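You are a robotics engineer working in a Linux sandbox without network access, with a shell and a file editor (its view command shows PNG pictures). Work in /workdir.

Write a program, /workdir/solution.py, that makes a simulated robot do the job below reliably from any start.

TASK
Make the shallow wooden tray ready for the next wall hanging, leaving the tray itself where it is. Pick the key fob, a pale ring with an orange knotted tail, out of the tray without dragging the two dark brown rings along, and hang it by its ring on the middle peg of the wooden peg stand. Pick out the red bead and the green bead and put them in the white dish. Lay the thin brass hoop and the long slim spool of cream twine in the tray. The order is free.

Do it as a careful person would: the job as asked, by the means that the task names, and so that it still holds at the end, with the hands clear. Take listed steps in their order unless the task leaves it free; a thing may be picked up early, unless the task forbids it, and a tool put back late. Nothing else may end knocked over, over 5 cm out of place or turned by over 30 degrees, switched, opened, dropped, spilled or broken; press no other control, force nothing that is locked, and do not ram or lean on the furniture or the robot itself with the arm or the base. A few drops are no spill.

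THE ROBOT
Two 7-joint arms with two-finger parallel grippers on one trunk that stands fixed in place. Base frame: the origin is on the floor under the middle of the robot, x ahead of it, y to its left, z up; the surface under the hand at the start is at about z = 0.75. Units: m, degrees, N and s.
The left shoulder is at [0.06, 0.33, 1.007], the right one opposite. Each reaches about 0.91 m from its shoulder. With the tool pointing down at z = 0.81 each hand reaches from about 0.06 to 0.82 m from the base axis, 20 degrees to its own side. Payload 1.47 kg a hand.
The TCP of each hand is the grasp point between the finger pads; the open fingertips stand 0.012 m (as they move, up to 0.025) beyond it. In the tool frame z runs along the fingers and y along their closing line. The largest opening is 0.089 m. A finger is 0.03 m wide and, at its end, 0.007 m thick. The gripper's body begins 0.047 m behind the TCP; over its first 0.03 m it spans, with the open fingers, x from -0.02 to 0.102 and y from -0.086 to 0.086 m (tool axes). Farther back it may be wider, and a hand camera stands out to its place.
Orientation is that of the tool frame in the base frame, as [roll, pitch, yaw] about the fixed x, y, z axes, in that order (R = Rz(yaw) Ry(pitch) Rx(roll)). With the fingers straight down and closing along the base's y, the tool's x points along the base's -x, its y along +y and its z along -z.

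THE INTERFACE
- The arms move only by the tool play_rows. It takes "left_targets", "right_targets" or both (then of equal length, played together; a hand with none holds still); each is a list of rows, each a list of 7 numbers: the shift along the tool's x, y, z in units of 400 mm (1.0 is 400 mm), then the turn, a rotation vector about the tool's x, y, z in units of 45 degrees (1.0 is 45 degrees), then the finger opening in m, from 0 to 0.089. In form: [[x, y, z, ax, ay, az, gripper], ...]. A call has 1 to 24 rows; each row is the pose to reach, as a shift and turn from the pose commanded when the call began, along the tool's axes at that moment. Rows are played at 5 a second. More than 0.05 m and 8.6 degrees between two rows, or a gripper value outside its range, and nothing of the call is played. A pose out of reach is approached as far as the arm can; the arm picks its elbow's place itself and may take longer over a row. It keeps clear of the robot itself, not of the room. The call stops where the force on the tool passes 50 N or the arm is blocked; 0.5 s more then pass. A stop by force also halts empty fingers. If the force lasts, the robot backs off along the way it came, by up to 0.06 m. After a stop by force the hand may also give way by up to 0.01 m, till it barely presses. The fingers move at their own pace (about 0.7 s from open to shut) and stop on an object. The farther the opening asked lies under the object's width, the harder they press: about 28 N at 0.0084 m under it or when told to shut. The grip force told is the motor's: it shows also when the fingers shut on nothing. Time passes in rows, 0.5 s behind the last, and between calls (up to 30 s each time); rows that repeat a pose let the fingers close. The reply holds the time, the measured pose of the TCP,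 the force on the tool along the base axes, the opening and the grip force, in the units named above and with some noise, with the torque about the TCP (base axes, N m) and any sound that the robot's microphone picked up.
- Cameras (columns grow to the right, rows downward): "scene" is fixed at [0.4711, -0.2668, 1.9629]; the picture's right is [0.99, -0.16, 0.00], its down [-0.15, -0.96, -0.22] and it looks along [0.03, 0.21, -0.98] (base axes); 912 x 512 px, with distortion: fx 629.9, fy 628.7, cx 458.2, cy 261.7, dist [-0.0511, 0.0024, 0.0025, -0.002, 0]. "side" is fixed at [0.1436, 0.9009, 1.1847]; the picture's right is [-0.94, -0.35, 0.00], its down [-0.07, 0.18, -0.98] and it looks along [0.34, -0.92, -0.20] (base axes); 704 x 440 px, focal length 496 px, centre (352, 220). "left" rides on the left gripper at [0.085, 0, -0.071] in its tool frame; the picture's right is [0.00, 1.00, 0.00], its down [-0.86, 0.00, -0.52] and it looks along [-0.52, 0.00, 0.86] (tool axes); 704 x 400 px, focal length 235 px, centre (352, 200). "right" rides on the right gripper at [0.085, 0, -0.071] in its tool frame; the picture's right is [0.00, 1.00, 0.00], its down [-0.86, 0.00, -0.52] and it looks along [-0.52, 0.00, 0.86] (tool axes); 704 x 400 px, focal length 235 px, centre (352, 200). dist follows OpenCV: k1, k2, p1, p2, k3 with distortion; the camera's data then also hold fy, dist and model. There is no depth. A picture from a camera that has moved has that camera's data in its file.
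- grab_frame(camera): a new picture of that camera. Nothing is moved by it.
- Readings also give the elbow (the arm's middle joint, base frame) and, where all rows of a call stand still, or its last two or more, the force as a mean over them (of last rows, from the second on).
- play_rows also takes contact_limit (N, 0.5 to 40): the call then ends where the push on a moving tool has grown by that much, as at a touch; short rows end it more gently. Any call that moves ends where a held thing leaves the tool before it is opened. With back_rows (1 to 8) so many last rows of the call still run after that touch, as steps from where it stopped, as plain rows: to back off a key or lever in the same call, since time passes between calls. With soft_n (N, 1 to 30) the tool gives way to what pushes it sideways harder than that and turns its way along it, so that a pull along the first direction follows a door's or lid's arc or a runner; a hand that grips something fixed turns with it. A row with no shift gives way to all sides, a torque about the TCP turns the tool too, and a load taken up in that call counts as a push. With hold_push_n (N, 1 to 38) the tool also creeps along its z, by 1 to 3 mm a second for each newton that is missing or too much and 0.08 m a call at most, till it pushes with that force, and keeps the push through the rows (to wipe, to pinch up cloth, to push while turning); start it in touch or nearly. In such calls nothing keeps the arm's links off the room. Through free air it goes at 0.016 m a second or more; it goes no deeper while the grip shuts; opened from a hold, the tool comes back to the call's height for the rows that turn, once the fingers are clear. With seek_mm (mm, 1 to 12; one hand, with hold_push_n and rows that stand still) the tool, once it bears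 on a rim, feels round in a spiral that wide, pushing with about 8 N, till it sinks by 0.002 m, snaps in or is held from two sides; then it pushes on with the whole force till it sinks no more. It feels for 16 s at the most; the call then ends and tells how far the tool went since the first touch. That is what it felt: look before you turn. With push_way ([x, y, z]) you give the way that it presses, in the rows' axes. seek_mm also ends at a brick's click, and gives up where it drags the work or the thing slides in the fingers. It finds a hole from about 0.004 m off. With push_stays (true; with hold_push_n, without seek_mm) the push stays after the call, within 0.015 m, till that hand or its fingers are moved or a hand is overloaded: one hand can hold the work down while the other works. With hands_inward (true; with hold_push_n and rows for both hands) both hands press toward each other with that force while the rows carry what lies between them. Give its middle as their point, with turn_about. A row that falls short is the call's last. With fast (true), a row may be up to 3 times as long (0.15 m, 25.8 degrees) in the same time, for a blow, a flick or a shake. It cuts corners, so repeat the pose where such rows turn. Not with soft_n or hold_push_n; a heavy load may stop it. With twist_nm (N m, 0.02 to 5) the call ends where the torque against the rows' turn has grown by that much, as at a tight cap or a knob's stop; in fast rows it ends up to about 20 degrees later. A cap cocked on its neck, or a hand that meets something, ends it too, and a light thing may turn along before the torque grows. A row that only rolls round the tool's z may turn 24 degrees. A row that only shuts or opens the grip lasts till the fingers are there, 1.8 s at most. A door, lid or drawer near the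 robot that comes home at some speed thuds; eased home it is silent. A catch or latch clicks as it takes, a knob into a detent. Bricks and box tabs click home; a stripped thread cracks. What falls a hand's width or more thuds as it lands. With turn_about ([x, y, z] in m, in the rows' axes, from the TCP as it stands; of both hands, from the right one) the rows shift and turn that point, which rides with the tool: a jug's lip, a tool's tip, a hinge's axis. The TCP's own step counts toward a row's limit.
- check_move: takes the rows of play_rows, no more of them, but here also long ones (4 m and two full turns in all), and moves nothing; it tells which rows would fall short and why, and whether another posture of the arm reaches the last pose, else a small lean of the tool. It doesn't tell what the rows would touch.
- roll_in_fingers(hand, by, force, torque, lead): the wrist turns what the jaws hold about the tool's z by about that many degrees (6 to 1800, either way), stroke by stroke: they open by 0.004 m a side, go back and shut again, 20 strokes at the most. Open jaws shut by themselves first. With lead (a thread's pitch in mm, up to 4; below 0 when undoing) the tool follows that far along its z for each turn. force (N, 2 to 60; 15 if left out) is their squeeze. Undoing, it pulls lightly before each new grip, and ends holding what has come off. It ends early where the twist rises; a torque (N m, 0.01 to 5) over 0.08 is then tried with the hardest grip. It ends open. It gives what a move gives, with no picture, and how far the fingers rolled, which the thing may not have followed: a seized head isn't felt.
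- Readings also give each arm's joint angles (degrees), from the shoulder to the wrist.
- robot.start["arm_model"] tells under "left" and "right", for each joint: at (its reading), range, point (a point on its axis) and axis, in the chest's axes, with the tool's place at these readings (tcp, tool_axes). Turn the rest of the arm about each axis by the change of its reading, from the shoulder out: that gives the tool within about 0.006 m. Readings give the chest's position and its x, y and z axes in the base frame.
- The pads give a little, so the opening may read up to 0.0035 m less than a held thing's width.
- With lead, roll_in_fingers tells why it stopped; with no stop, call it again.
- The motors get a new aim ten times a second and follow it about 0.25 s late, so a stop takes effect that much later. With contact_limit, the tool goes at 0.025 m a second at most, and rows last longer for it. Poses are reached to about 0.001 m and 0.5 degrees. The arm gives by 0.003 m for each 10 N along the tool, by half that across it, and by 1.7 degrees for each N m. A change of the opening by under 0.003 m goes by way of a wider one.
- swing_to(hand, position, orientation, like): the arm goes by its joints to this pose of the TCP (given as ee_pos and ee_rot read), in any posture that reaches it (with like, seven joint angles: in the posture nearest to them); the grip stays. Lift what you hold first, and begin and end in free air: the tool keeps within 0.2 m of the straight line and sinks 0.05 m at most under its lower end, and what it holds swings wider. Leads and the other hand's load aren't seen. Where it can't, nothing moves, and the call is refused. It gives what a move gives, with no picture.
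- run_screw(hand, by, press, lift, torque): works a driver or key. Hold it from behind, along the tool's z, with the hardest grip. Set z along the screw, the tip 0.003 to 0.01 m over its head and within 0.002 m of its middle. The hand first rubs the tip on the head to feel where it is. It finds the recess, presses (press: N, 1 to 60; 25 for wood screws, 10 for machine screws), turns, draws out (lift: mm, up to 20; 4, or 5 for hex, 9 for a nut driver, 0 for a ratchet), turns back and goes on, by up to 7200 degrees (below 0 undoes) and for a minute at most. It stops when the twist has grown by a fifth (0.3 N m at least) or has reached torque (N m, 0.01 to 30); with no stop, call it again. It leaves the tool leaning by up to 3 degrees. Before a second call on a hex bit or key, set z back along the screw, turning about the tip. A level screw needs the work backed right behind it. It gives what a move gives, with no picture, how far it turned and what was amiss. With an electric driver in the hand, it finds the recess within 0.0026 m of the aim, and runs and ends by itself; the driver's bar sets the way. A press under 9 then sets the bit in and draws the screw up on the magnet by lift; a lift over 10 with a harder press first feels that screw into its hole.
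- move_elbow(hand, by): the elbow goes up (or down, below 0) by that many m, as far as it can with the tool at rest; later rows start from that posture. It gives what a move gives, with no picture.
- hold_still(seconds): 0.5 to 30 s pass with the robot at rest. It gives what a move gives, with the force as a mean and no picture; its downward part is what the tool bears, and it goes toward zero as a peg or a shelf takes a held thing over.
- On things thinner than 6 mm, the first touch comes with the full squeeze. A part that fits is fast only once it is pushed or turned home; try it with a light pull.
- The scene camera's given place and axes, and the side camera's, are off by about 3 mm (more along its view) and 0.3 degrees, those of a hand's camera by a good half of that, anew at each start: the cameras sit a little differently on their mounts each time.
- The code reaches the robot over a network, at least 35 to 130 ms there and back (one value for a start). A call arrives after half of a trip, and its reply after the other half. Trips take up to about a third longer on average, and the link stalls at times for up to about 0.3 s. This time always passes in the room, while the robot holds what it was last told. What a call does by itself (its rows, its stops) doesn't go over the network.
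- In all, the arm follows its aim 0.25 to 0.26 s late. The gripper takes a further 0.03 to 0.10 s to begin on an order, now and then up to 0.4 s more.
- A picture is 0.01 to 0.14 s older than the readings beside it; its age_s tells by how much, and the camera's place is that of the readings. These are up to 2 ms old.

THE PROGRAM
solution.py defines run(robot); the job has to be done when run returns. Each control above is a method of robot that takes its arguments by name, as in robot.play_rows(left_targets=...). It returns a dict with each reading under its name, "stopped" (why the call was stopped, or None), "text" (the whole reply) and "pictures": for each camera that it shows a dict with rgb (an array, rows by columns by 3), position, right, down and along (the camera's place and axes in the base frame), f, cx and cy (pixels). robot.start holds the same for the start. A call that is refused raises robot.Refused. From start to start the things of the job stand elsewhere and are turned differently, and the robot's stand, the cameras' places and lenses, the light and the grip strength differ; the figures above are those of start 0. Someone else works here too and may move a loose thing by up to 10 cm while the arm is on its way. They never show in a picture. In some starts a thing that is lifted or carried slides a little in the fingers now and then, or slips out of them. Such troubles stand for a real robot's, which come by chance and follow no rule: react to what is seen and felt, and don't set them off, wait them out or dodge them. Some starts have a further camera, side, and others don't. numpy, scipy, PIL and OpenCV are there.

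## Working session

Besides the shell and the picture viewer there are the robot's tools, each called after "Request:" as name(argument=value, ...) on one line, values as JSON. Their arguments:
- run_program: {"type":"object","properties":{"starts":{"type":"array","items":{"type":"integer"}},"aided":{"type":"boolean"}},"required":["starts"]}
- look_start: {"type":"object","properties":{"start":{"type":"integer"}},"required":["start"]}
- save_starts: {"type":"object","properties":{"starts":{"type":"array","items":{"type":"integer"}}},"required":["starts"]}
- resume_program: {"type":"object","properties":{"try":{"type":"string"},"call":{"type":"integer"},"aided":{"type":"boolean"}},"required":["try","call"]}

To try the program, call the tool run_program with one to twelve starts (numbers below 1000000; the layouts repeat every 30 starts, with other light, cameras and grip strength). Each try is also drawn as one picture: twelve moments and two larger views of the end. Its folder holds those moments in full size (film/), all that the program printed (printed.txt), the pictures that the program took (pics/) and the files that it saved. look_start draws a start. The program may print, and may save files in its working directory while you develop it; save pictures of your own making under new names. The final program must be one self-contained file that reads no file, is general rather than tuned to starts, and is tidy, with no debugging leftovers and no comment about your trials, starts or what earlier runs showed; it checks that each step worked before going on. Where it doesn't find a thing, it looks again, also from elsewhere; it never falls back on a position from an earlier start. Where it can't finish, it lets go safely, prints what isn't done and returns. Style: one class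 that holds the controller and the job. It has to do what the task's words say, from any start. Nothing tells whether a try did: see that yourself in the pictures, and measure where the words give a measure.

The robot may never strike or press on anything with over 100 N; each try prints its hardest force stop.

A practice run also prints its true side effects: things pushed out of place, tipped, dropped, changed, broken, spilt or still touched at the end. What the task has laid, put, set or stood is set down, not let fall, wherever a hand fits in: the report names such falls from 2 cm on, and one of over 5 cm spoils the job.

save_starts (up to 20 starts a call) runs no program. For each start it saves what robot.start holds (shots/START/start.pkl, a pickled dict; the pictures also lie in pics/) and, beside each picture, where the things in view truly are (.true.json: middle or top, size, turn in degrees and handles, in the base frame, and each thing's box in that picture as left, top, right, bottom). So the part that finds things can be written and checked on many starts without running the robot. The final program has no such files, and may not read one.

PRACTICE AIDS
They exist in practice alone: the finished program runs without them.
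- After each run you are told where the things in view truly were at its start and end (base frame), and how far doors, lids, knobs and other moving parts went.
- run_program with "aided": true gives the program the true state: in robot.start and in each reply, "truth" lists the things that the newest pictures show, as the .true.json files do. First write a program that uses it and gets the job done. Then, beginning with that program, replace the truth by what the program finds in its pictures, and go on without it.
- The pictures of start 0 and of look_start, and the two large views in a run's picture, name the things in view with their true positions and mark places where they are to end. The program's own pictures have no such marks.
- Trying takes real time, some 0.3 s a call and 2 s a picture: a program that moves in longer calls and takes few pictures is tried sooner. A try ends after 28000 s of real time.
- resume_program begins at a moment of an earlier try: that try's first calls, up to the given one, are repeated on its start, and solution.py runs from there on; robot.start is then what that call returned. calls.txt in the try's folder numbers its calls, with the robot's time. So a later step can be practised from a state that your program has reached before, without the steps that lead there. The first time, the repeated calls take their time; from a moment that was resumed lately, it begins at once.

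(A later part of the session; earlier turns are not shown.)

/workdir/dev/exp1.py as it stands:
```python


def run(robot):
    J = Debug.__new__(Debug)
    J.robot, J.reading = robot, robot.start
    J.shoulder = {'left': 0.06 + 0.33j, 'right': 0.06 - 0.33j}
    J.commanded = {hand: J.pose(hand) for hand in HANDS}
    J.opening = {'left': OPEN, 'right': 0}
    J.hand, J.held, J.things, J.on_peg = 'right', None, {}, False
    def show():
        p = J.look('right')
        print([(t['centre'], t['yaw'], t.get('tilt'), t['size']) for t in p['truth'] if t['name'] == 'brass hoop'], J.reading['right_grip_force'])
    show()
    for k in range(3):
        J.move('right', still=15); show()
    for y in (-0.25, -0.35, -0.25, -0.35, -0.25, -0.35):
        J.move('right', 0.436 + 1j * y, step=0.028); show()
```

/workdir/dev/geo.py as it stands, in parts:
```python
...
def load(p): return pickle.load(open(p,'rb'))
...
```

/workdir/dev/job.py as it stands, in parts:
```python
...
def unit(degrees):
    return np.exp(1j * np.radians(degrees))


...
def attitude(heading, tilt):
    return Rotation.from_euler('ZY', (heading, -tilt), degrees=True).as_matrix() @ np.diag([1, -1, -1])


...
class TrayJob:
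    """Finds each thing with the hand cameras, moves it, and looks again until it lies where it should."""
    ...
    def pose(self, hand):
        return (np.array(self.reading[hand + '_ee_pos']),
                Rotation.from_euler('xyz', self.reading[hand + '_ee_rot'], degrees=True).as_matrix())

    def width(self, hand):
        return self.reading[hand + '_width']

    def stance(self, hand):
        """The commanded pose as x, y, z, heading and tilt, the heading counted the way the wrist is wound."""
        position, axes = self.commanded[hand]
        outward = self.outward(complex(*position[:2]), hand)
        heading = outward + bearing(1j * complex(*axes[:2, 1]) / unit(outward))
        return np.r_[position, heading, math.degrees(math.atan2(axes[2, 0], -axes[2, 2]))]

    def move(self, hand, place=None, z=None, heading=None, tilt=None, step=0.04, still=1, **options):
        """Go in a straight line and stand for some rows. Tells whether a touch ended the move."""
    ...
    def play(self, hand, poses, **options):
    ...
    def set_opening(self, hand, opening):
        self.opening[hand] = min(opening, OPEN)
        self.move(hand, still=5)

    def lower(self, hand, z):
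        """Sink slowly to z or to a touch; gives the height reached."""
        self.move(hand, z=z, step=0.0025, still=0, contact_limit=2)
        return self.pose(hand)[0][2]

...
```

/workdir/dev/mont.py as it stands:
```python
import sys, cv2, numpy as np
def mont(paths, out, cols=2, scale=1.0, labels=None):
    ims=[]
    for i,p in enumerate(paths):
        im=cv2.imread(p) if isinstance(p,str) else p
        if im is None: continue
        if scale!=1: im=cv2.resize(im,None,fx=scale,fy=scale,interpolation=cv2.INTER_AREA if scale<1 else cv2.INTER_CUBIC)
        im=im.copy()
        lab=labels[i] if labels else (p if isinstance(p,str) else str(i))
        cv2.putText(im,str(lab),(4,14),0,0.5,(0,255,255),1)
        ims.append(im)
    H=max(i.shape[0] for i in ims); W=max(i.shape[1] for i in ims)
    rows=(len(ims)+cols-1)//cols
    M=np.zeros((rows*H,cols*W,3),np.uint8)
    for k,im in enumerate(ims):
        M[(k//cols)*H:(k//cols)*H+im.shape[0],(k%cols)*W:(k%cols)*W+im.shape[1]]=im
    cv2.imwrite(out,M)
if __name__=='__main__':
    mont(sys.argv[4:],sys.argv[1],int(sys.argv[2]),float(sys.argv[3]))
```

Request:
resume_program(try="006_start0", call=72, aided=true)

```text
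start 0: the program crashed; ended at 197 s after 14 calls; force stops 0; side effects: brass hoop was let fall 5 cm into its place; picture: runs/007_start0/film.png
truly, at the start (base frame, m): knotted key fob middle [0.381, 0.094, 0.761], turned -179.0 degrees; middle peg top [0.725, -0.13, 1.138], turned -90.0 degrees; wooden bead middle [0.307, 0.062, 0.767], turned 91.0 degrees; bead dish middle [0.56, -0.03, 0.767], turned 90.0 degrees; wooden bead middle [0.306, 0.127, 0.767], turned 91.0 degrees; brass hoop middle [0.436, -0.297, 0.752], turned -6.0 degrees; ring tray top [0.347, 0.053, 0.755], turned 91.0 degrees; twine spool middle [0.714, 0.32, 0.77], turned -124.0 degrees; ring tray middle [0.347, 0.053, 0.763], turned 91.0 degrees; small wooden ring middle [0.389, -0.026, 0.761], turned 91.0 degrees; large wooden ring middle [0.313, -0.023, 0.761], turned 91.0 degrees
truly, at the end (base frame, m): knotted key fob middle [0.734, -0.13, 1.079], turned -91.0 degrees; middle peg top [0.725, -0.13, 1.138], turned -90.0 degrees; wooden bead middle [0.598, -0.02, 0.766], turned 106.0 degrees; bead dish middle [0.56, -0.03, 0.767], turned 90.0 degrees; wooden bead middle [0.54, -0.055, 0.766], turned 135.0 degrees; brass hoop middle [0.439, -0.239, 0.752], turned -23.0 degrees; ring tray top [0.347, 0.053, 0.755], turned 91.0 degrees; twine spool middle [0.714, 0.32, 0.77], turned -124.0 degrees; ring tray middle [0.347, 0.053, 0.763], turned 91.0 degrees; small wooden ring middle [0.389, -0.026, 0.761], turned 91.0 degrees; large wooden ring middle [0.313, -0.023, 0.761], turned 91.0 degrees; wooden bead middle [0.584, -0.062, 0.766], turned 90.0 degrees; wooden bead middle [0.522, -0.017, 0.766], turned 90.0 degrees; wooden bead middle [0.56, -0.03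, 0.766], turned 90.0 degrees; working cord middle [0.403, 0.438, 0.752]; working cord middle [0.412, 0.429, 0.752]
-6.0, 0, [0.124, 0.124, 0.006])] 19.6
  t=182.2 r n=15 [0.437, -0.352, 0.826, 0.5, 0.0] e=[-0.1, 0.0, -0.2] w=0.0074 F=[0.1, 0.1, 0.2] j7=4.8   
  pic 2 right
[([0.437, -0.295, 0.803], -7.0, 0, [0.124, 0.124, 0.006])] 20.4
  t=186.0 r n=15 [0.437, -0.352, 0.826, 0.5, 0.0] e=[-0.0, 0.0, -0.1] w=0.0074 F=[0.7, -1.1, -0.1] j7=4.8   
  pic 3 right
[([0.437, -0.295, 0.803], -7.0, 0, [0.124, 0.124, 0.006])] 19.3
  t=189.8 r n=15 [0.437, -0.352, 0.826, 0.5, 0.0] e=[-0.0, 0.0, -0.0] w=0.0074 F=[0.4, -0.3, -0.1] j7=4.8   
  pic 4 right
[([0.437, -0.295, 0.803], -7.0, 0, [0.124, 0.124, 0.006])] 19.5
  t=191.8 r n=5 [0.436, -0.25, 0.827, 0.65, -0.0] e=[0.0, 1.0, 0.5] w=0.0074 F=[0.7, -0.2, -1.0] j7=16.0   
   TRUTH pic 5 brass hoop [0.437, -0.295, 0.803] -> [0.435, -0.192, 0.804] yaw -6.0 tilt 0
  pic 5 right
[([0.435, -0.192, 0.804], -6.0, 0, [0.124, 0.124, 0.006])] 19.7
  t=193.5 r n=5 [0.436, -0.351, 0.826, 0.725, -0.0] e=[-0.6, -1.2, -0.7] w=0.0074 F=[0.5, 0.1, -0.2] j7=5.3   
   TRUTH pic 6 brass hoop [0.435, -0.192, 0.804] -> [0.434, -0.294, 0.803] yaw -6.0 tilt 0
  pic 6 right
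[([0.434, -0.294, 0.803], -6.0, 0, [0.124, 0.124, 0.006])] 20.0
  t=195.2 r n=5 [0.435, -0.25, 0.827, 0.762, -0.0] e=[-1.1, 0.6, 0.5] w=0.0074 F=[0.8, -0.5, 0.0] j7=16.5   
   TRUTH pic 7 brass hoop [0.434, -0.294, 0.803] -> [0.434, -0.193, 0.803] yaw -6.0 tilt 1
  pic 7 right
[([0.434, -0.193, 0.803], -6.0, 1, [0.124, 0.124, 0.006])] 20.2
  t=196.7 r n=5 [0.436, -0.314, 0.827, 0.7, 0.0] e=[-0.5, 35.9, 0.0] w=0.0 F=[0.4, -0.2, 0.2] j7=10.3  stopped in row 4 (right hand): the held thing left the tool; the commanded pose is now the 
Traceback (most recent call last):
  File "solution.py", line 973, in run
    J.move('right', 0.436 + 1j * y, step=0.028); show()
    ~~~~~~^^^^^^^^^^^^^^^^^^^^^^^^^^^^^^^^^^^^^
  File "solution.py", line 446, in move
    if self.play(hand, way[first:first + 22], **options):
       ~~~~~~~~~^^^^^^^^^^^^^^^^^^^^^^^^^^^^^^^^^^^^^^^^
  File "solution.py", line 937, in play
    return super().play(hand, poses, **options)
           ~~~~~~~~~~~~^^^^^^^^^^^^^^^^^^^^^^^^
  File "solution.py", line 468, in play
    raise RuntimeError(stop)
RuntimeError: stopped in row 4 (right hand): the held thing left the tool; the commanded pose is now the measured one
```

```bash
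cd /workdir; python3 - <<'EOF'
s=open('dev/exp1.py').read()
s=s[:s.index('    for k in range(3)')]+'''    try:
        for y in (-0.25, -0.35, -0.25, -0.35, -0.25, -0.35, -0.25, -0.35):
            J.move('right', 0.436 + 1j * y, step=0.006); show()
    except RuntimeError as e:
        print(e, J.reading['text'])
'''
open('dev/exp1.py','w').write(s)
EOF
cat dev/job.py dev/debug.py dev/exp1.py > solution.py
```

```text
(no output)
```

Request:
resume_program(try="006_start0", call=72, aided=true)

```text
start 0: the program ran to its end; ended at 189 s after 6 calls; force stops 0; side effects: brass hoop was dropped, not set down; brass hoop was let fall 5 cm into its place; picture: runs/008_start0/film.png
truly, at the start (base frame, m): knotted key fob middle [0.381, 0.094, 0.761], turned -179.0 degrees; middle peg top [0.725, -0.13, 1.138], turned -90.0 degrees; wooden bead middle [0.307, 0.062, 0.767], turned 91.0 degrees; bead dish middle [0.56, -0.03, 0.767], turned 90.0 degrees; wooden bead middle [0.306, 0.127, 0.767], turned 91.0 degrees; brass hoop middle [0.436, -0.297, 0.752], turned -6.0 degrees; ring tray top [0.347, 0.053, 0.755], turned 91.0 degrees; twine spool middle [0.714, 0.32, 0.77], turned -124.0 degrees; ring tray middle [0.347, 0.053, 0.763], turned 91.0 degrees; small wooden ring middle [0.389, -0.026, 0.761], turned 91.0 degrees; large wooden ring middle [0.313, -0.023, 0.761], turned 91.0 degrees
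truly, at the end (base frame, m): knotted key fob middle [0.734, -0.13, 1.079], turned -91.0 degrees; middle peg top [0.725, -0.13, 1.138], turned -90.0 degrees; wooden bead middle [0.598, -0.02, 0.766], turned 106.0 degrees; bead dish middle [0.56, -0.03, 0.767], turned 90.0 degrees; wooden bead middle [0.54, -0.055, 0.766], turned 135.0 degrees; brass hoop middle [0.439, -0.265, 0.752], turned -22.0 degrees; ring tray top [0.347, 0.053, 0.755], turned 91.0 degrees; twine spool middle [0.714, 0.32, 0.77], turned -124.0 degrees; ring tray middle [0.347, 0.053, 0.763], turned 91.0 degrees; small wooden ring middle [0.389, -0.026, 0.761], turned 91.0 degrees; large wooden ring middle [0.313, -0.023, 0.761], turned 91.0 degrees; wooden bead middle [0.584, -0.062, 0.766], turned 90.0 degrees; wooden bead middle [0.522, -0.017, 0.766], turned 90.0 degrees; wooden bead middle [0.56, -0.03, 0.766], turned 90.0 degrees; working cord middle [0.403, 0.438, 0.752]; working cord middle [0.412, 0.429, 0.752]
  pic 1 right
[([0.437, -0.295, 0.804], -6.0, 0, [0.124, 0.124, 0.006])] 19.6
  t=183.1 r n=19 [0.436, -0.25, 0.826, 0.5, -0.05] e=[-0.4, 0.8, -0.3] w=0.0074 F=[0.1, 0.1, 0.2] j7=16.3   
   TRUTH pic 2 brass hoop [0.437, -0.295, 0.804] -> [0.435, -0.193, 0.803] yaw -7.0 tilt 0
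  pic 2 right
[([0.435, -0.193, 0.803], -7.0, 0, [0.124, 0.124, 0.006])] 20.4
  t=187.4 r n=18 [0.436, -0.35, 0.826, 0.5, -0.025] e=[-0.7, -0.3, -0.8] w=0.0074 F=[0.5, 0.0, -0.6] j7=6.2   
   TRUTH pic 3 brass hoop [0.435, -0.193, 0.803] -> [0.435, -0.293, 0.803] yaw -7.0 tilt 0
  pic 3 right
[([0.435, -0.293, 0.803], -7.0, 0, [0.124, 0.124, 0.006])] 19.7
  t=189.4 r n=18 [0.436, -0.321, 0.827, 0.5, 0.0] e=[0.1, -71.0, 0.7] w=0.0003 F=[-0.4, 0.3, 0.0] j7=9.3  stopped in row 7 (right hand): the held thing left the tool; the commanded pose is now the 
stopped in row 7 (right hand): the held thing left the tool; the commanded pose is now the measured one t: 189.4
left_ee_pos: [0.3799, 0.4396, 1.0995]
left_ee_rot: [-179.8, -14.9, 0.0]
left_force: [0.3, 0.0, 0.4]
left_moment: [0.01, -0.01, 0.0]
left_width: 0.0889
left_grip_force: 0.1
left_joint angles: [-0.7, -40.6, -14.7, 133.1, -6.7, 72.0, -12.0]
left_elbow: [-0.0923, 0.3396, 1.2616]
right_ee_pos: [0.4361, -0.321, 0.8268]
right_ee_rot: [180.0, 0.0, 0.5]
right_force: [-0.4, 0.3, 0.0]
right_moment: [-0.03, 0.0, 0.01]
right_width: 0.0003
right_grip_force: 0.1
right_joint angles: [-116.1, 7.7, 116.6, 146.8, -11.4, 37.3, 9.3]
right_elbow: [0.0949, -0.363, 1.3003]
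right joints allow a turn about the tool's z of: [170.0, -220.0]
chest position: [-0.0001, 0.0002, 1.0069]
chest axes: [[1.0, 0.0, 0.0], [0.0, 1.0, -0.0002], [0.0, 0.0002, 1.0]]
stopped in row 7 (right hand): the held thing left the tool; the commanded pose is now the measured one
```

```bash
cd /workdir; python3 - <<'EOF'
s=open('dev/exp1.py').read()
s=s[:s.index('    def show')]+'''    h = 'right'
    J.play = lambda *a, **k: TrayJob.play(J, *a, **k)
    def show():
        p = J.robot.grab_frame(camera='right')
        t = [t for t in p['truth'] if t['name'] == 'brass hoop'][0]
        print('    ', t['centre'], t['yaw'], t.get('tilt'), J.reading['right_grip_force'], J.width(h))
        return complex(*t['centre'][:2])
    J.opening[h] = 0.02
    for heading, press, slide in ((0, 5, 0), (0, 5, 0), (8, 5, 0), (16, 5, 0), (0, 12, 0), (8, 12, 0), (0, 5, 0.004)):
        c = show()
        g = c - (0.059j + slide) * unit(heading)
        J.opening[h] = 0.02
        J.move(h, g, 0.80, heading, 0)
        J.lower(h, 0.767)
        J.move(h, still=3, hold_push_n=press)
        J.set_opening(h, 0)
        print('grip', heading, press, slide, J.pose(h)[0], J.width(h), J.reading['right_grip_force'], J.reading['right_force'])
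        n = 0
        try:
            J.move(h, z=0.80, step=0.012)
            print('   lifted', J.width(h), J.reading['right_grip_force'])
            for n in range(8):
                J.move(h, 0.44 + (-0.24j, -0.4j)[n % 2], step=0.028)
            show()
            J.move(h, 0.44 - 0.35j)
            J.lower(h, 0.767)
            J.set_opening(h, 0.015)
            J.move(h, z=0.80, step=0.012)
            print('   held')
        except RuntimeError as e:
            print('   SLIP in leg', n, J.pose(h)[0], str(e)[:60])
'''
open('dev/exp1.py','w').write(s)
EOF
cat dev/job.py dev/debug.py dev/exp1.py > solution.py
```

```text
(no output)
```

Request:
resume_program(try="006_start0", call=68, aided=true)

```text
start 0: the program ran to its end; ended at 265 s after 62 calls; force stops 0; side effects: none; picture: runs/009_start0/film.png
truly, at the start (base frame, m): knotted key fob middle [0.381, 0.094, 0.761], turned -179.0 degrees; middle peg top [0.725, -0.13, 1.138], turned -90.0 degrees; wooden bead middle [0.307, 0.062, 0.767], turned 91.0 degrees; bead dish middle [0.56, -0.03, 0.767], turned 90.0 degrees; wooden bead middle [0.306, 0.127, 0.767], turned 91.0 degrees; brass hoop middle [0.436, -0.297, 0.752], turned -6.0 degrees; ring tray top [0.347, 0.053, 0.755], turned 91.0 degrees; twine spool middle [0.714, 0.32, 0.77], turned -124.0 degrees; ring tray middle [0.347, 0.053, 0.763], turned 91.0 degrees; small wooden ring middle [0.389, -0.026, 0.761], turned 91.0 degrees; large wooden ring middle [0.313, -0.023, 0.761], turned 91.0 degrees
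truly, at the end (base frame, m): knotted key fob middle [0.734, -0.13, 1.079], turned -91.0 degrees; middle peg top [0.725, -0.13, 1.138], turned -90.0 degrees; wooden bead middle [0.598, -0.02, 0.766], turned 106.0 degrees; bead dish middle [0.56, -0.03, 0.767], turned 90.0 degrees; wooden bead middle [0.54, -0.055, 0.766], turned 135.0 degrees; brass hoop middle [0.438, -0.207, 0.752], turned 0.0 degrees; ring tray top [0.347, 0.053, 0.755], turned 91.0 degrees; twine spool middle [0.714, 0.32, 0.77], turned -124.0 degrees; ring tray middle [0.347, 0.053, 0.763], turned 91.0 degrees; small wooden ring middle [0.389, -0.026, 0.761], turned 91.0 degrees; large wooden ring middle [0.313, -0.023, 0.761], turned 91.0 degrees; wooden bead middle [0.584, -0.062, 0.766], turned 90.0 degrees; wooden bead middle [0.522, -0.017, 0.766], turned 90.0 degrees; wooden bead middle [0.56, -0.03, 0.766], turned 90.0 degrees; wooden bead middle [0.56, 0.01, 0.766], turned 90.0 degrees; peg stand middle [0.75, -0.13, 0.952], turned -90.0 degrees
     [0.436, -0.297, 0.752] -6.0 0 0.0 0.0198
grip 0 5 0 [ 0.4364 -0.3564  0.775 ] 0.0071 27.7 [0.4, -0.4, 3.0]
   lifted 0.0071 28.0
   SLIP in leg 2 [ 0.4409 -0.2756  0.7999] stopped in row 6 (right hand): the held thing left the tool;
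     [0.443, -0.241, 0.752] -17.0 0 22.6 0.0002
grip 0 5 0 [ 0.4429 -0.3022  0.7749] 0.0051 26.1 [0.3, 0.2, 4.8]
   SLIP in leg 0 [ 0.4416 -0.3032  0.7924] stopped in row 4 (right hand): the held thing left the tool;
     [0.443, -0.245, 0.752] -13.0 0 21.5 0.0
grip 8 5 0 [ 0.4516 -0.3024  0.7748] 0.0067 27.6 [-0.2, 0.5, 4.9]
   lifted 0.0067 27.8
   SLIP in leg 1 [ 0.4386 -0.4015  0.7974] stopped in row 7 (right hand): the held thing left the tool;
     [0.426, -0.338, 0.752] 4.0 0 20.3 0.0001
grip 16 5 0 [ 0.4419 -0.395   0.7749] 0.0053 26.6 [-0.1, 0.1, 2.5]
   lifted 0.0053 26.1
   SLIP in leg 0 [ 0.4408 -0.2397  0.798 ] stopped in row 7 (right hand): the held thing left the tool;
     [0.424, -0.186, 0.752] -14.0 0 23.2 0.0002
grip 0 12 0 [ 0.4252 -0.2446  0.7746] 0.0043 25.7 [0.1, -0.6, 6.0]
   lifted 0.0043 26.0
   SLIP in leg 6 [ 0.4403 -0.2396  0.7977] stopped in row 7 (right hand): the held thing left the tool;
     [0.441, -0.183, 0.752] -15.0 0 22.7 0.0001
grip 8 12 0 [ 0.45   -0.2417  0.7748] 0.0071 28.2 [-1.6, -0.8, 8.6]
   lifted 0.0071 27.6
   SLIP in leg 1 [ 0.4403 -0.3485  0.7974] stopped in row 6 (right hand): the held thing left the tool;
     [0.428, -0.268, 0.752] -2.0 0 22.6 0.0
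grip 0 5 0.004 [ 0.4257 -0.325   0.7751] 0.008 27.8 [1.0, 0.1, 3.0]
   lifted 0.008 28.2
   SLIP in leg 4 [ 0.4398 -0.2458  0.7978] stopped in row 7 (right hand): the held thing left the tool;
```

```bash
cd /workdir/dev; python3 - <<'EOF'
import pickle, cv2, glob
from mont import mont
ims=[]
for r,n in ((7,1),(7,7)):
    im=cv2.imdecode(pickle.load(open(glob.glob(f'/workdir/runs/{r:03d}_*')[0]+f'/v{n:03d}.pkl','rb'))['png'],1)
    ims.append(cv2.resize(im[170:300,280:420],None,fx=5,fy=5,interpolation=cv2.INTER_CUBIC))
mont(ims,'m1.png',2,1)
EOF
cat /workdir/runs/009_start0/printed.txt | tail -5; ls /workdir/runs/009_start0/pics | head -30
```

```text
   SLIP in leg 1 [ 0.4403 -0.3485  0.7974] stopped in row 6 (right hand): the held thing left the tool;
     [0.428, -0.268, 0.752] -2.0 0 22.6 0.0
grip 0 5 0.004 [ 0.4257 -0.325   0.7751] 0.008 27.8 [1.0, 0.1, 3.0]
   lifted 0.008 28.2
   SLIP in leg 4 [ 0.4398 -0.2458  0.7978] stopped in row 7 (right hand): the held thing left the tool;
089_right.json
089_right.png
100_right.json
100_right.png
107_right.json
107_right.png
116_right.json
116_right.png
124_right.json
124_right.png
139_right.json
139_right.png
147_right.json
147_right.png
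```

View /workdir/dev/m1.png

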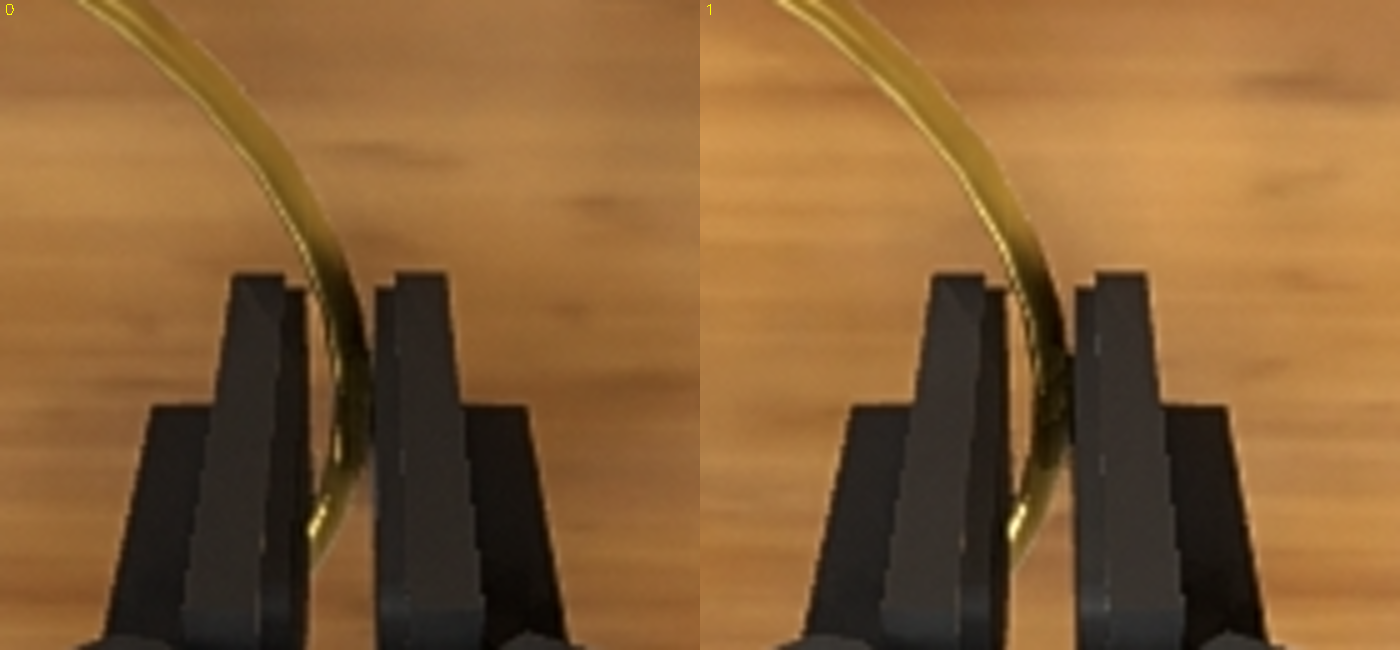

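```bash
cd /workdir; python3 - <<'EOF'
s=open('dev/exp1.py').read()
s=s[:s.index('    for heading, press')]+'''    for heading, press, slide, shut, keep in TRIALS:
        c = show()
        g = c - (0.059j + slide) * unit(heading)
        J.opening[h] = 0.02
        J.move(h, g, 0.795, heading, 0)
        J.lower(h, 0.767)
        J.move(h, still=4, hold_push_n=press)
        J.opening[h] = shut
        J.move(h, still=5, **(dict(hold_push_n=press) if keep else {}))
        print('grip', heading, press, slide, shut, keep, J.pose(h)[0], J.width(h), J.reading['right_grip_force'], J.reading['right_force'])
        n = 0
        try:
            J.move(h, z=0.79, step=0.006)
            print('   lifted', J.width(h), J.reading['right_grip_force'])
            for n in range(4):
                ys = np.r_[np.linspace(J.stance(h)[1], -0.22, 7)[1:], np.linspace(-0.22, -0.38, 7)[1:], np.linspace(-0.38, -0.22, 7)[1:], -0.24, -0.26, -0.28, -0.3]
                J.play(h, [(np.array([np.interp(k, (0, 6), (J.stance(h)[0], 0.44)), y, 0.79]), attitude(heading, 0)) for k, y in enumerate(ys)])
            show()
            J.lower(h, 0.767)
            J.set_opening(h, 0.015)
            J.move(h, z=0.795, step=0.012)
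            print('   HELD')
        except RuntimeError as e:
            print('   SLIP in leg', n, J.pose(h)[0], str(e)[:60])
TRIALS = [(0, 5, 0, 0.004, 0), (8, 5, 0, 0.004, 0), (0, 5, 0, 0.002, 0), (0, 28, 0, 0, 1), (8, 28, 0, 0, 1), (0, 5, 0.009, 0, 0), (8, 5, -0.009, 0, 0), (80, 5, 0, 0, 0), (88, 5, 0, 0, 0)]
'''
open('dev/exp1.py','w').write(s)
EOF
cat dev/job.py dev/debug.py dev/exp1.py > solution.py
```

```text
(no output)
```

Request:
resume_program(try="006_start0", call=68, aided=true)

```text
start 0: the program crashed; ended at 219 s after 28 calls; force stops 1, the hardest at 50 N; side effects: brass hoop is still touched; picture: runs/010_start0/film.png
truly, at the start (base frame, m): knotted key fob middle [0.381, 0.094, 0.761], turned -179.0 degrees; middle peg top [0.725, -0.13, 1.138], turned -90.0 degrees; wooden bead middle [0.307, 0.062, 0.767], turned 91.0 degrees; bead dish middle [0.56, -0.03, 0.767], turned 90.0 degrees; wooden bead middle [0.306, 0.127, 0.767], turned 91.0 degrees; brass hoop middle [0.436, -0.297, 0.752], turned -6.0 degrees; ring tray top [0.347, 0.053, 0.755], turned 91.0 degrees; twine spool middle [0.714, 0.32, 0.77], turned -124.0 degrees; ring tray middle [0.347, 0.053, 0.763], turned 91.0 degrees; small wooden ring middle [0.389, -0.026, 0.761], turned 91.0 degrees; large wooden ring middle [0.313, -0.023, 0.761], turned 91.0 degrees
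truly, at the end (base frame, m): knotted key fob middle [0.734, -0.13, 1.079], turned -91.0 degrees; middle peg top [0.725, -0.13, 1.138], turned -90.0 degrees; wooden bead middle [0.598, -0.02, 0.766], turned 106.0 degrees; bead dish middle [0.56, -0.03, 0.767], turned 90.0 degrees; wooden bead middle [0.54, -0.055, 0.766], turned 135.0 degrees; brass hoop middle [0.436, -0.187, 0.752], turned -13.0 degrees; ring tray top [0.347, 0.053, 0.755], turned 91.0 degrees; twine spool middle [0.714, 0.32, 0.77], turned -124.0 degrees; ring tray middle [0.347, 0.053, 0.763], turned 91.0 degrees; small wooden ring middle [0.389, -0.026, 0.761], turned 91.0 degrees; large wooden ring middle [0.313, -0.023, 0.761], turned 91.0 degrees; wooden bead middle [0.584, -0.062, 0.766], turned 90.0 degrees; wooden bead middle [0.522, -0.017, 0.766], turned 90.0 degrees; wooden bead middle [0.56, -0.03, 0.766], turned 90.0 degrees; wooden bead middle [0.56, 0.01, 0.766], turned 90.0 degrees; working cord middle [0.403, 0.438, 0.752]
     [0.436, -0.297, 0.752] -6.0 0 0.0 0.0198
grip 0 5 0 0.004 0 [ 0.4365 -0.3556  0.775 ] 0.0073 9.4 [1.4, 0.0, 3.0]
   lifted 0.0073 9.5
   SLIP in leg 2 [ 0.4389 -0.3445  0.7899] stopped in row 12 (right hand): the held thing left the tool
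     [0.44, -0.264, 0.752] -9.0 0 0.0 0.0032
grip 8 5 0 0.004 0 [ 0.4485 -0.3196  0.7748] 0.0053 3.9 [-1.1, -0.2, 2.2]
   lifted 0.0053 4.1
   SLIP in leg 1 [ 0.4394 -0.2294  0.7904] stopped in row 7 (right hand): the held thing left the tool;
     [0.433, -0.182, 0.752] -8.0 0 0.0 0.0039
grip 0 5 0 0.002 0 [ 0.4336 -0.2416  0.7755] 0.0067 26.3 [0.7, 0.2, -0.8]
   SLIP in leg 0 [ 0.4341 -0.242   0.7869] stopped in row 4 (right hand): the held thing left the tool;
     [0.436, -0.184, 0.752] -12.0 0 0.0 0.0022
Traceback (most recent call last):
  File "solution.py", line 982, in run
    J.move(h, still=5, **(dict(hold_push_n=press) if keep else {}))
    ~~~~~~^^^^^^^^^^^^^^^^^^^^^^^^^^^^^^^^^^^^^^^^^^^^^^^^^^^^^^^^^
  File "solution.py", line 446, in move
    if self.play(hand, way[first:first + 22], **options):
       ~~~~~~~~~^^^^^^^^^^^^^^^^^^^^^^^^^^^^^^^^^^^^^^^^
  File "solution.py", line 967, in <lambda>
    J.play = lambda *a, **k: TrayJob.play(J, *a, **k)
                             ~~~~~~~~~~~~^^^^^^^^^^^^
  File "solution.py", line 468, in play
    raise RuntimeError(stop)
RuntimeError: stopped in row 1 (right hand): the force on the tool passed its limit at 50 N (the readings are from after the stop); the commanded pose is now the measured one
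```

```bash
cd /workdir; ls; ls dev; wc -l dev/job.py; sed -n 1,330p dev/job.py
```

```text
dev
pics
runs
shots
solution.py
start0
base.py
build.sh
data.py
debug.py
exp1.py
geo.py
head.py
job.py
m1.png
m2.png
mask_left.png
mask_right.png
mont.py
off.py
pm.py
see.py
stub.py
t1.py
t2.py
t3.py
t4.py
t5.py
t6.py
t7.py
t8.py
t9.py
truth.py
vis_test.py
vision.py
854 dev/job.py
"""Ready the tray: beads into the dish, key fob onto the middle peg, hoop and spool into the tray.

Places on the table are complex numbers x + iy in the base frame (m); angles are in degrees.
A hand's attitude is a heading (the way its camera side points) and a tilt (0 down, 90 level).
"""
import math

import cv2
import numpy as np
from scipy import ndimage, optimize, spatial
from scipy.spatial.transform import Rotation


def unit(degrees):
    return np.exp(1j * np.radians(degrees))


def bearing(way):
    return np.angle(way, deg=True)


def xyz(place, z):
    return np.stack(np.broadcast_arrays(np.real(place), np.imag(place), z), -1)


def circle(*radii, count=72):
    """Points on circles round the origin."""
    return np.outer(radii, unit(np.arange(count) * 360 / count)).ravel()


def grid(xs, ys):
    return np.add.outer(np.asarray(xs), 1j * np.asarray(ys)).ravel()


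def rectangle(half, count=24):
    """Points on a rectangle round the origin: first its two sides along x, then the two along y."""
    along = np.linspace(-1, 1, count)
    return np.r_[grid(half[0] * along, (-half[1], half[1])), grid((-half[0], half[0]), half[1] * along)]


def attitude(heading, tilt):
    return Rotation.from_euler('ZY', (heading, -tilt), degrees=True).as_matrix() @ np.diag([1, -1, -1])


def fingertip(opening):
    """How far the fingertips stand beyond the TCP: the fingers swing on links."""
    return math.sqrt(0.055 ** 2 - (opening / 2 - 0.009) ** 2) - 0.030


# Shapes of the things
TABLE = 0.75
FLOOR = TABLE + 0.005  # of the tray and of the dish
TRAY_OUTER, TRAY_INNER, TRAY_RIM = (0.125, 0.085), (0.119, 0.079), TABLE + 0.026
DISH_RADIUS, DISH_FLAT, DISH_RIM = 0.0825, 0.06, TABLE + 0.033
BEAD_RADIUS, HOOP_RADIUS, SPOOL_HALF, SPOOL_RADIUS = 0.012, 0.059, 0.0755, 0.019
RING_RADIUS, RING_TUBE, TAIL_WIDTH, TAIL_END = 0.024, 0.005, 0.0148, 0.112
DARK_RINGS = {'large ring': 0.0295, 'small ring': 0.024}
PEG_LENGTH, PEG_HEIGHT, PLATE_TOP = 0.07, TABLE + 0.386, TABLE + 0.018
OUTLINES = {
    'tray': np.r_[rectangle(TRAY_INNER, 80), rectangle(TRAY_OUTER, 80)],
    'dish': circle(DISH_FLAT, 0.07, DISH_RADIUS, count=120),
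    'stand': rectangle((0.08, 0.16), 80) - 0.008,
    'red bead': circle(0.005, BEAD_RADIUS, count=16),
    'green bead': circle(0.005, BEAD_RADIUS, count=16),
    'fob': np.r_[circle(RING_RADIUS + RING_TUBE), rectangle((0.044, TAIL_WIDTH / 2)) - 0.068],
    'hoop': circle(HOOP_RADIUS + 0.002),
    'spool': np.r_[grid(np.linspace(-1, 1, 24) * SPOOL_HALF, (-SPOOL_RADIUS, SPOOL_RADIUS)),
                   grid((-SPOOL_HALF, SPOOL_HALF), (-0.01, 0, 0.01))],
    **{name: circle(radius - RING_TUBE, radius + RING_TUBE) for name, radius in DARK_RINGS.items()}}

# How each kind is gripped: the opening before, the widths that tell of a good hold, the opening that
# lets it go, the TCP's height over the ground, the tilt, and where its middle may lie from the TCP
GRIPS = {
    'bead': dict(opening=0.044, widths=(0.017, 0.028), release=0.032, height=0.029, tilt=0, offsets=(0,)),
    'fob': dict(opening=0.034, widths=(0.005, 0.018), release=0.04, height=0.0245, tilt=0, offsets=(0.048,)),
    'hoop': dict(opening=0.02, widths=(0.0025, 0.009), release=0.015, height=0.025, tilt=0,
                 offsets=(1j * HOOP_RADIUS, -1j * HOOP_RADIUS)),
    'spool': dict(opening=0.056, widths=(0.03, 0.043), release=0.05, height=0.033, tilt=15, offsets=(0,))}

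# The match that counts as a sighting
SURE = {'tray': 0.55, 'dish': 0.55, 'stand': 0.4, 'ring': 0.3, 'bead': 0.55, 'fob': 0.58, 'hoop': 0.45, 'spool': 0.45}

# The robot's places
HANDS = ('left', 'right')
CAMERA = np.array([0.085, 0, -0.071])
OPEN, WRIST_RANGE = 0.089, 160
CARRY, LOW_VIEW, HIGH_VIEW, OVERHEAD = TABLE + 0.078, TABLE + 0.115, TABLE + 0.24, TABLE + 0.35
REST = {'left': 0.38 + 0.44j, 'right': 0.38 - 0.44j}
LOOKOUTS = (0.4 - 0.25j, 0.42 + 0.25j, 0.3 + 0j)
WORK_MIDDLE, WORK_HALF = 0.55 + 0j, 0.6
ATTEMPTS = 7


def kind(name):
    return name.split()[-1]


class TrayJob:
    """Finds each thing with the hand cameras, moves it, and looks again until it lies where it should."""

    def __init__(self, robot):
        self.robot = robot
        self.reading = robot.start
        self.shoulder = {hand: complex(*robot.start['arm_model'][hand]['point'][0][:2]) for hand in HANDS}
        self.commanded = {hand: self.pose(hand) for hand in HANDS}
        self.opening = dict.fromkeys(HANDS, OPEN)
        self.hand = None  # the one that is away from its rest
        self.held = None  # what it holds, how, and where that was taken
        self.things = {}  # last known poses
        self.on_peg = False
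        self.overview = [self.develop(hand, robot.start['pictures'][hand]) for hand in HANDS]

    # ------------------------------------------------------------------ the job

    def run(self):
        steps = ('red bead', 'green bead', 'fob', 'hoop', 'spool')
        try:
            self.survey()
            undone = [name for name in steps if not self.put_away(name)]
            undone += [name for name in reversed(steps) if name not in undone and not self.put_away(name)]
            self.use(None)
        except (RuntimeError, self.robot.Refused) as trouble:
            print(f'The job is not done: {trouble}.')
        else:
            print(f"Not in its place: {', '.join(undone)}." if undone else 'All is in its place.')

    def survey(self):
        """Turn both hands to their rests, and find the stand, the tray and the dish."""
        for hand in HANDS:
            self.move(hand, REST[hand], OVERHEAD, 0, 15)
        stand = self.find_stand(self.overview, 0.7 + 0j, 0.36)[0]
        for lookout in LOOKOUTS:
            if stand['score'] > 0.7 * SURE['stand']:
                break
            self.travel(self.use(self.nearer_hand(lookout)), lookout, OVERHEAD, 0, 60)
            stand = self.find_stand([self.look(self.hand)], 0.7 + 0j, 0.36)[0]
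        self.things['stand'] = stand
        for name in ('dish', 'tray'):
            self.locate(name)

    def put_away(self, name):
        """Bring a thing to its place, unless it is seen there. Tells whether it is there."""
        for attempt in range(ATTEMPTS + 1):
            try:
                if not self.held and self.is_in_place(name):
                    return True
                if attempt < ATTEMPTS:
                    if not self.held:
                        self.pick(name)
                    {'bead': self.lay_in_dish, 'fob': self.hang}.get(kind(name), self.lay_in_tray)()
            except LookupError as trouble:
                print(f'{name}: {trouble}.')
                break
            except (RuntimeError, self.robot.Refused) as trouble:
                print(f'{name}: {trouble}.')
                self.back_off()
        if self.held:
            self.put_back()
        return False

    def is_in_place(self, name):
        if name == 'fob':
            self.on_peg = self.on_peg and self.fob_hangs()
            if self.on_peg:
                return True
        self.locate(name)
        if kind(name) == 'bead':
            return abs(self.things[name]['at'] - self.things['dish']['at']) < DISH_FLAT + 0.005
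        return name != 'fob' and self.inside('tray', self.outline(name), TRAY_OUTER).all()

    def pick(self, name):
        grip = GRIPS[kind(name)]
        hand = self.use(self.hand_for(name, self.things[name]['at']))
        heading, offset = self.plan_grasp(name)
        self.opening[hand] = grip['opening']
        self.travel(hand, self.things[name]['at'] - offset * unit(heading), CARRY, heading, grip['tilt'])
        if not self.spot(name, self.look(hand), self.things[name]['at'], 0.02):
            raise RuntimeError('no longer where it was seen')
        if kind(name) in ('fob', 'spool'):
            heading, offset = self.plan_grasp(name, heading)
        place = self.things[name]['at'] - offset * unit(heading)
        self.move(hand, place, CARRY, heading, grip['tilt'])

        z, flat = self.ground(place) + grip['height'], kind(name) in ('fob', 'hoop')
        if self.lower(hand, z - 0.008 * flat) > z + 0.006:
            raise RuntimeError('the fingers met something on the way down')
        if kind(name) == 'hoop':
            self.move(hand, still=3, hold_push_n=5)
        self.set_opening(hand, 0)
        self.held = dict(name=name, offset=offset, angle=self.things[name]['angle'] - heading,
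                         taken=(place, heading, grip['tilt']))
        del self.things[name]
        self.check_hold()
        self.move(hand, place, CARRY, heading, grip['tilt'], step=0.012)

    def lay_in_dish(self):
        hand, grip = self.hand, GRIPS['bead']
        pic = self.look_before_laying('dish', lambda z: self.view(self.things['dish']['at'], z, tilt=30))
        dish = self.things['dish']['at']
        line = np.arange(-0.048, 0.049, 0.004)
        middles = dish + grid(line, line)[abs(grid(line, line)) < DISH_FLAT - BEAD_RADIUS]
        self.set_down(*self.plan_spot(middles, self.dish_contents(pic), 0.01), grip['tilt'])

    def lay_in_tray(self):
        hand, name = self.hand, self.held['name']
        grip = GRIPS[name]

        def look_down(z):
            tray = self.things['tray']
            heading = min(self.headings(tray['at'], tray['angle'] + 90, 180),
                          key=lambda way: abs(way - self.outward(tray['at'])))
            self.travel(hand, tray['at'], z, heading, grip['tilt'])
            return self.look(hand)

        pic = self.look_before_laying('tray', look_down)
        self.find_rings(pic)
        self.measure_hold(pic)
        tray = self.things['tray']
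        middles = tray['at'] + grid(np.arange(-0.06, 0.061, 0.003), np.arange(-0.03, 0.031, 0.003)) * unit(tray['angle'])
        self.set_down(*self.plan_spot(middles, [], 0.009), grip['tilt'])

    def look_before_laying(self, name, look_from):
        """Make sure of where a vessel stands, from as low as will do."""
        for z in (CARRY, HIGH_VIEW):
            pic = look_from(z)
            if self.spot(name, pic, self.things[name]['at'], 0.12):
                return pic
        self.put_back()
        self.locate(name)
        raise RuntimeError(f'the {name} was not where it had been seen')

    def set_down(self, place, heading, tilt, leeway=0.012):
        """Lower the held thing until it rests, let go and rise."""
        hand, grip = self.hand, GRIPS[kind(self.held['name'])]
        self.travel(hand, place, CARRY, heading, tilt)
        z = self.ground(place) + grip['height']
        if self.lower(hand, z - 0.008) > z + leeway:
            raise RuntimeError('it came to rest too high')
        self.forget_hold()
        self.set_opening(hand, grip['release'])
        self.move(hand, place, CARRY, heading, tilt, step=0.012)

    def put_back(self):
        """Lay the held thing down where it was taken."""
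        try:
            self.set_down(*self.held['taken'], leeway=math.inf)
        except RuntimeError as trouble:
            print(f'While laying it back: {trouble}.')
            self.back_off()

    def hang(self):
        hand, stand = self.hand, self.things['stand']
        ring = np.array([self.held['offset'].real, 0, 0.021])

        def ring_to(gap, z=PEG_HEIGHT, **options):
            stand = self.things['stand']
            tcp = xyz(stand['at'] - gap * unit(stand['angle']), z) - attitude(stand['angle'], 90) @ ring
            return self.move(hand, complex(*tcp[:2]), tcp[2], stand['angle'], 90, **options)

        if self.stance(hand)[4] < 45:
            self.travel(hand, stand['at'] - 0.26 * unit(stand['angle']), CARRY, stand['angle'], 0)
        for gap, half in ((0.22, 0.13), (0.13, 0.02)):
            ring_to(gap, step=0.025, still=2)
            pic = self.look(hand)
            if not self.spot('stand', pic, self.things['stand']['at'], half):
                raise RuntimeError('the stand is not where it was seen')
            ring = self.find_held_ring(pic)
        ring_to(PEG_LENGTH + 0.025, step=0.015)
        if ring_to(0.028, step=0.004, contact_limit=2):
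            raise RuntimeError('the ring bumped against the peg')
        if not ring_to(0.028, PEG_HEIGHT - 0.028, step=0.002, still=0, contact_limit=2):
            ring_to(0.028)
            raise RuntimeError('the ring did not come to rest on the peg')
        self.held, self.on_peg = None, True
        self.things['fob'] = dict(at=self.things['stand']['at'] - 0.05 * unit(stand['angle']), angle=0)
        self.set_opening(hand, GRIPS['fob']['release'])
        ring_to(0.2, PEG_HEIGHT - 0.012, step=0.02)

    def fob_hangs(self):
        """Look from the front for the orange tail under the middle peg."""
        hand, stand = self.use('right'), self.things['stand']
        self.opening[hand] = OPEN
        self.travel(hand, stand['at'] - 0.22 * unit(stand['angle']), PEG_HEIGHT - 0.06, stand['angle'], 90)
        for _ in range(3):
            pic = self.look(hand)
            self.spot('stand', pic, self.things['stand']['at'], 0.12)
            if self.tail_under_peg(pic) > 0.6:
                return True
            self.move(hand, still=8)
        return False

    def back_off(self):
        """Draw the hand back from whatever it was at."""
        if self.hand:
            x, y, z, heading, tilt = self.stance(self.hand)
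            if not self.held:
                self.set_opening(self.hand, max(self.opening[self.hand], self.width(self.hand) + 0.012))
            if tilt > 45:
                self.move(self.hand, complex(x, y) - self.intrusion(complex(x, y), 0.2), step=0.015)
            else:
                self.move(self.hand, z=max(z, CARRY), step=0.012)

    # ------------------------------------------------------------------ what the hand holds

    def check_hold(self):
        low, high = GRIPS[kind(self.held['name'])]['widths']
        if not low < self.width(self.hand) < high:
            self.forget_hold()
            raise RuntimeError('the fingers do not hold it')

    def forget_hold(self):
        """Note the held thing as lying under the hand."""
        x, y, _, heading, _ = self.stance(self.hand)
        self.things[self.held['name']] = dict(at=complex(x, y) + self.held['offset'] * unit(heading),
                                              angle=heading + self.held['angle'])
        self.held = None

    def measure_hold(self, pic):
        """See how the hoop or the spool lies in the fingers; lay it back for a new grip if it hangs askew."""
        name = self.held['name']
        x, y, z, heading, _ = self.stance(self.hand)
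        found = self.find(name, pic, complex(x, y) + self.held['offset'] * unit(heading), 0.03, z - GRIPS[name]['height'])
        if not found or found[0]['score'] < 0.8 * SURE[name]:
            self.put_back()
            raise RuntimeError('it did not lie level in the fingers')
        self.held.update(offset=(found[0]['at'] - complex(x, y)) / unit(heading), angle=found[0]['angle'] - heading)

    # ------------------------------------------------------------------ planning

    def outline(self, name):
```

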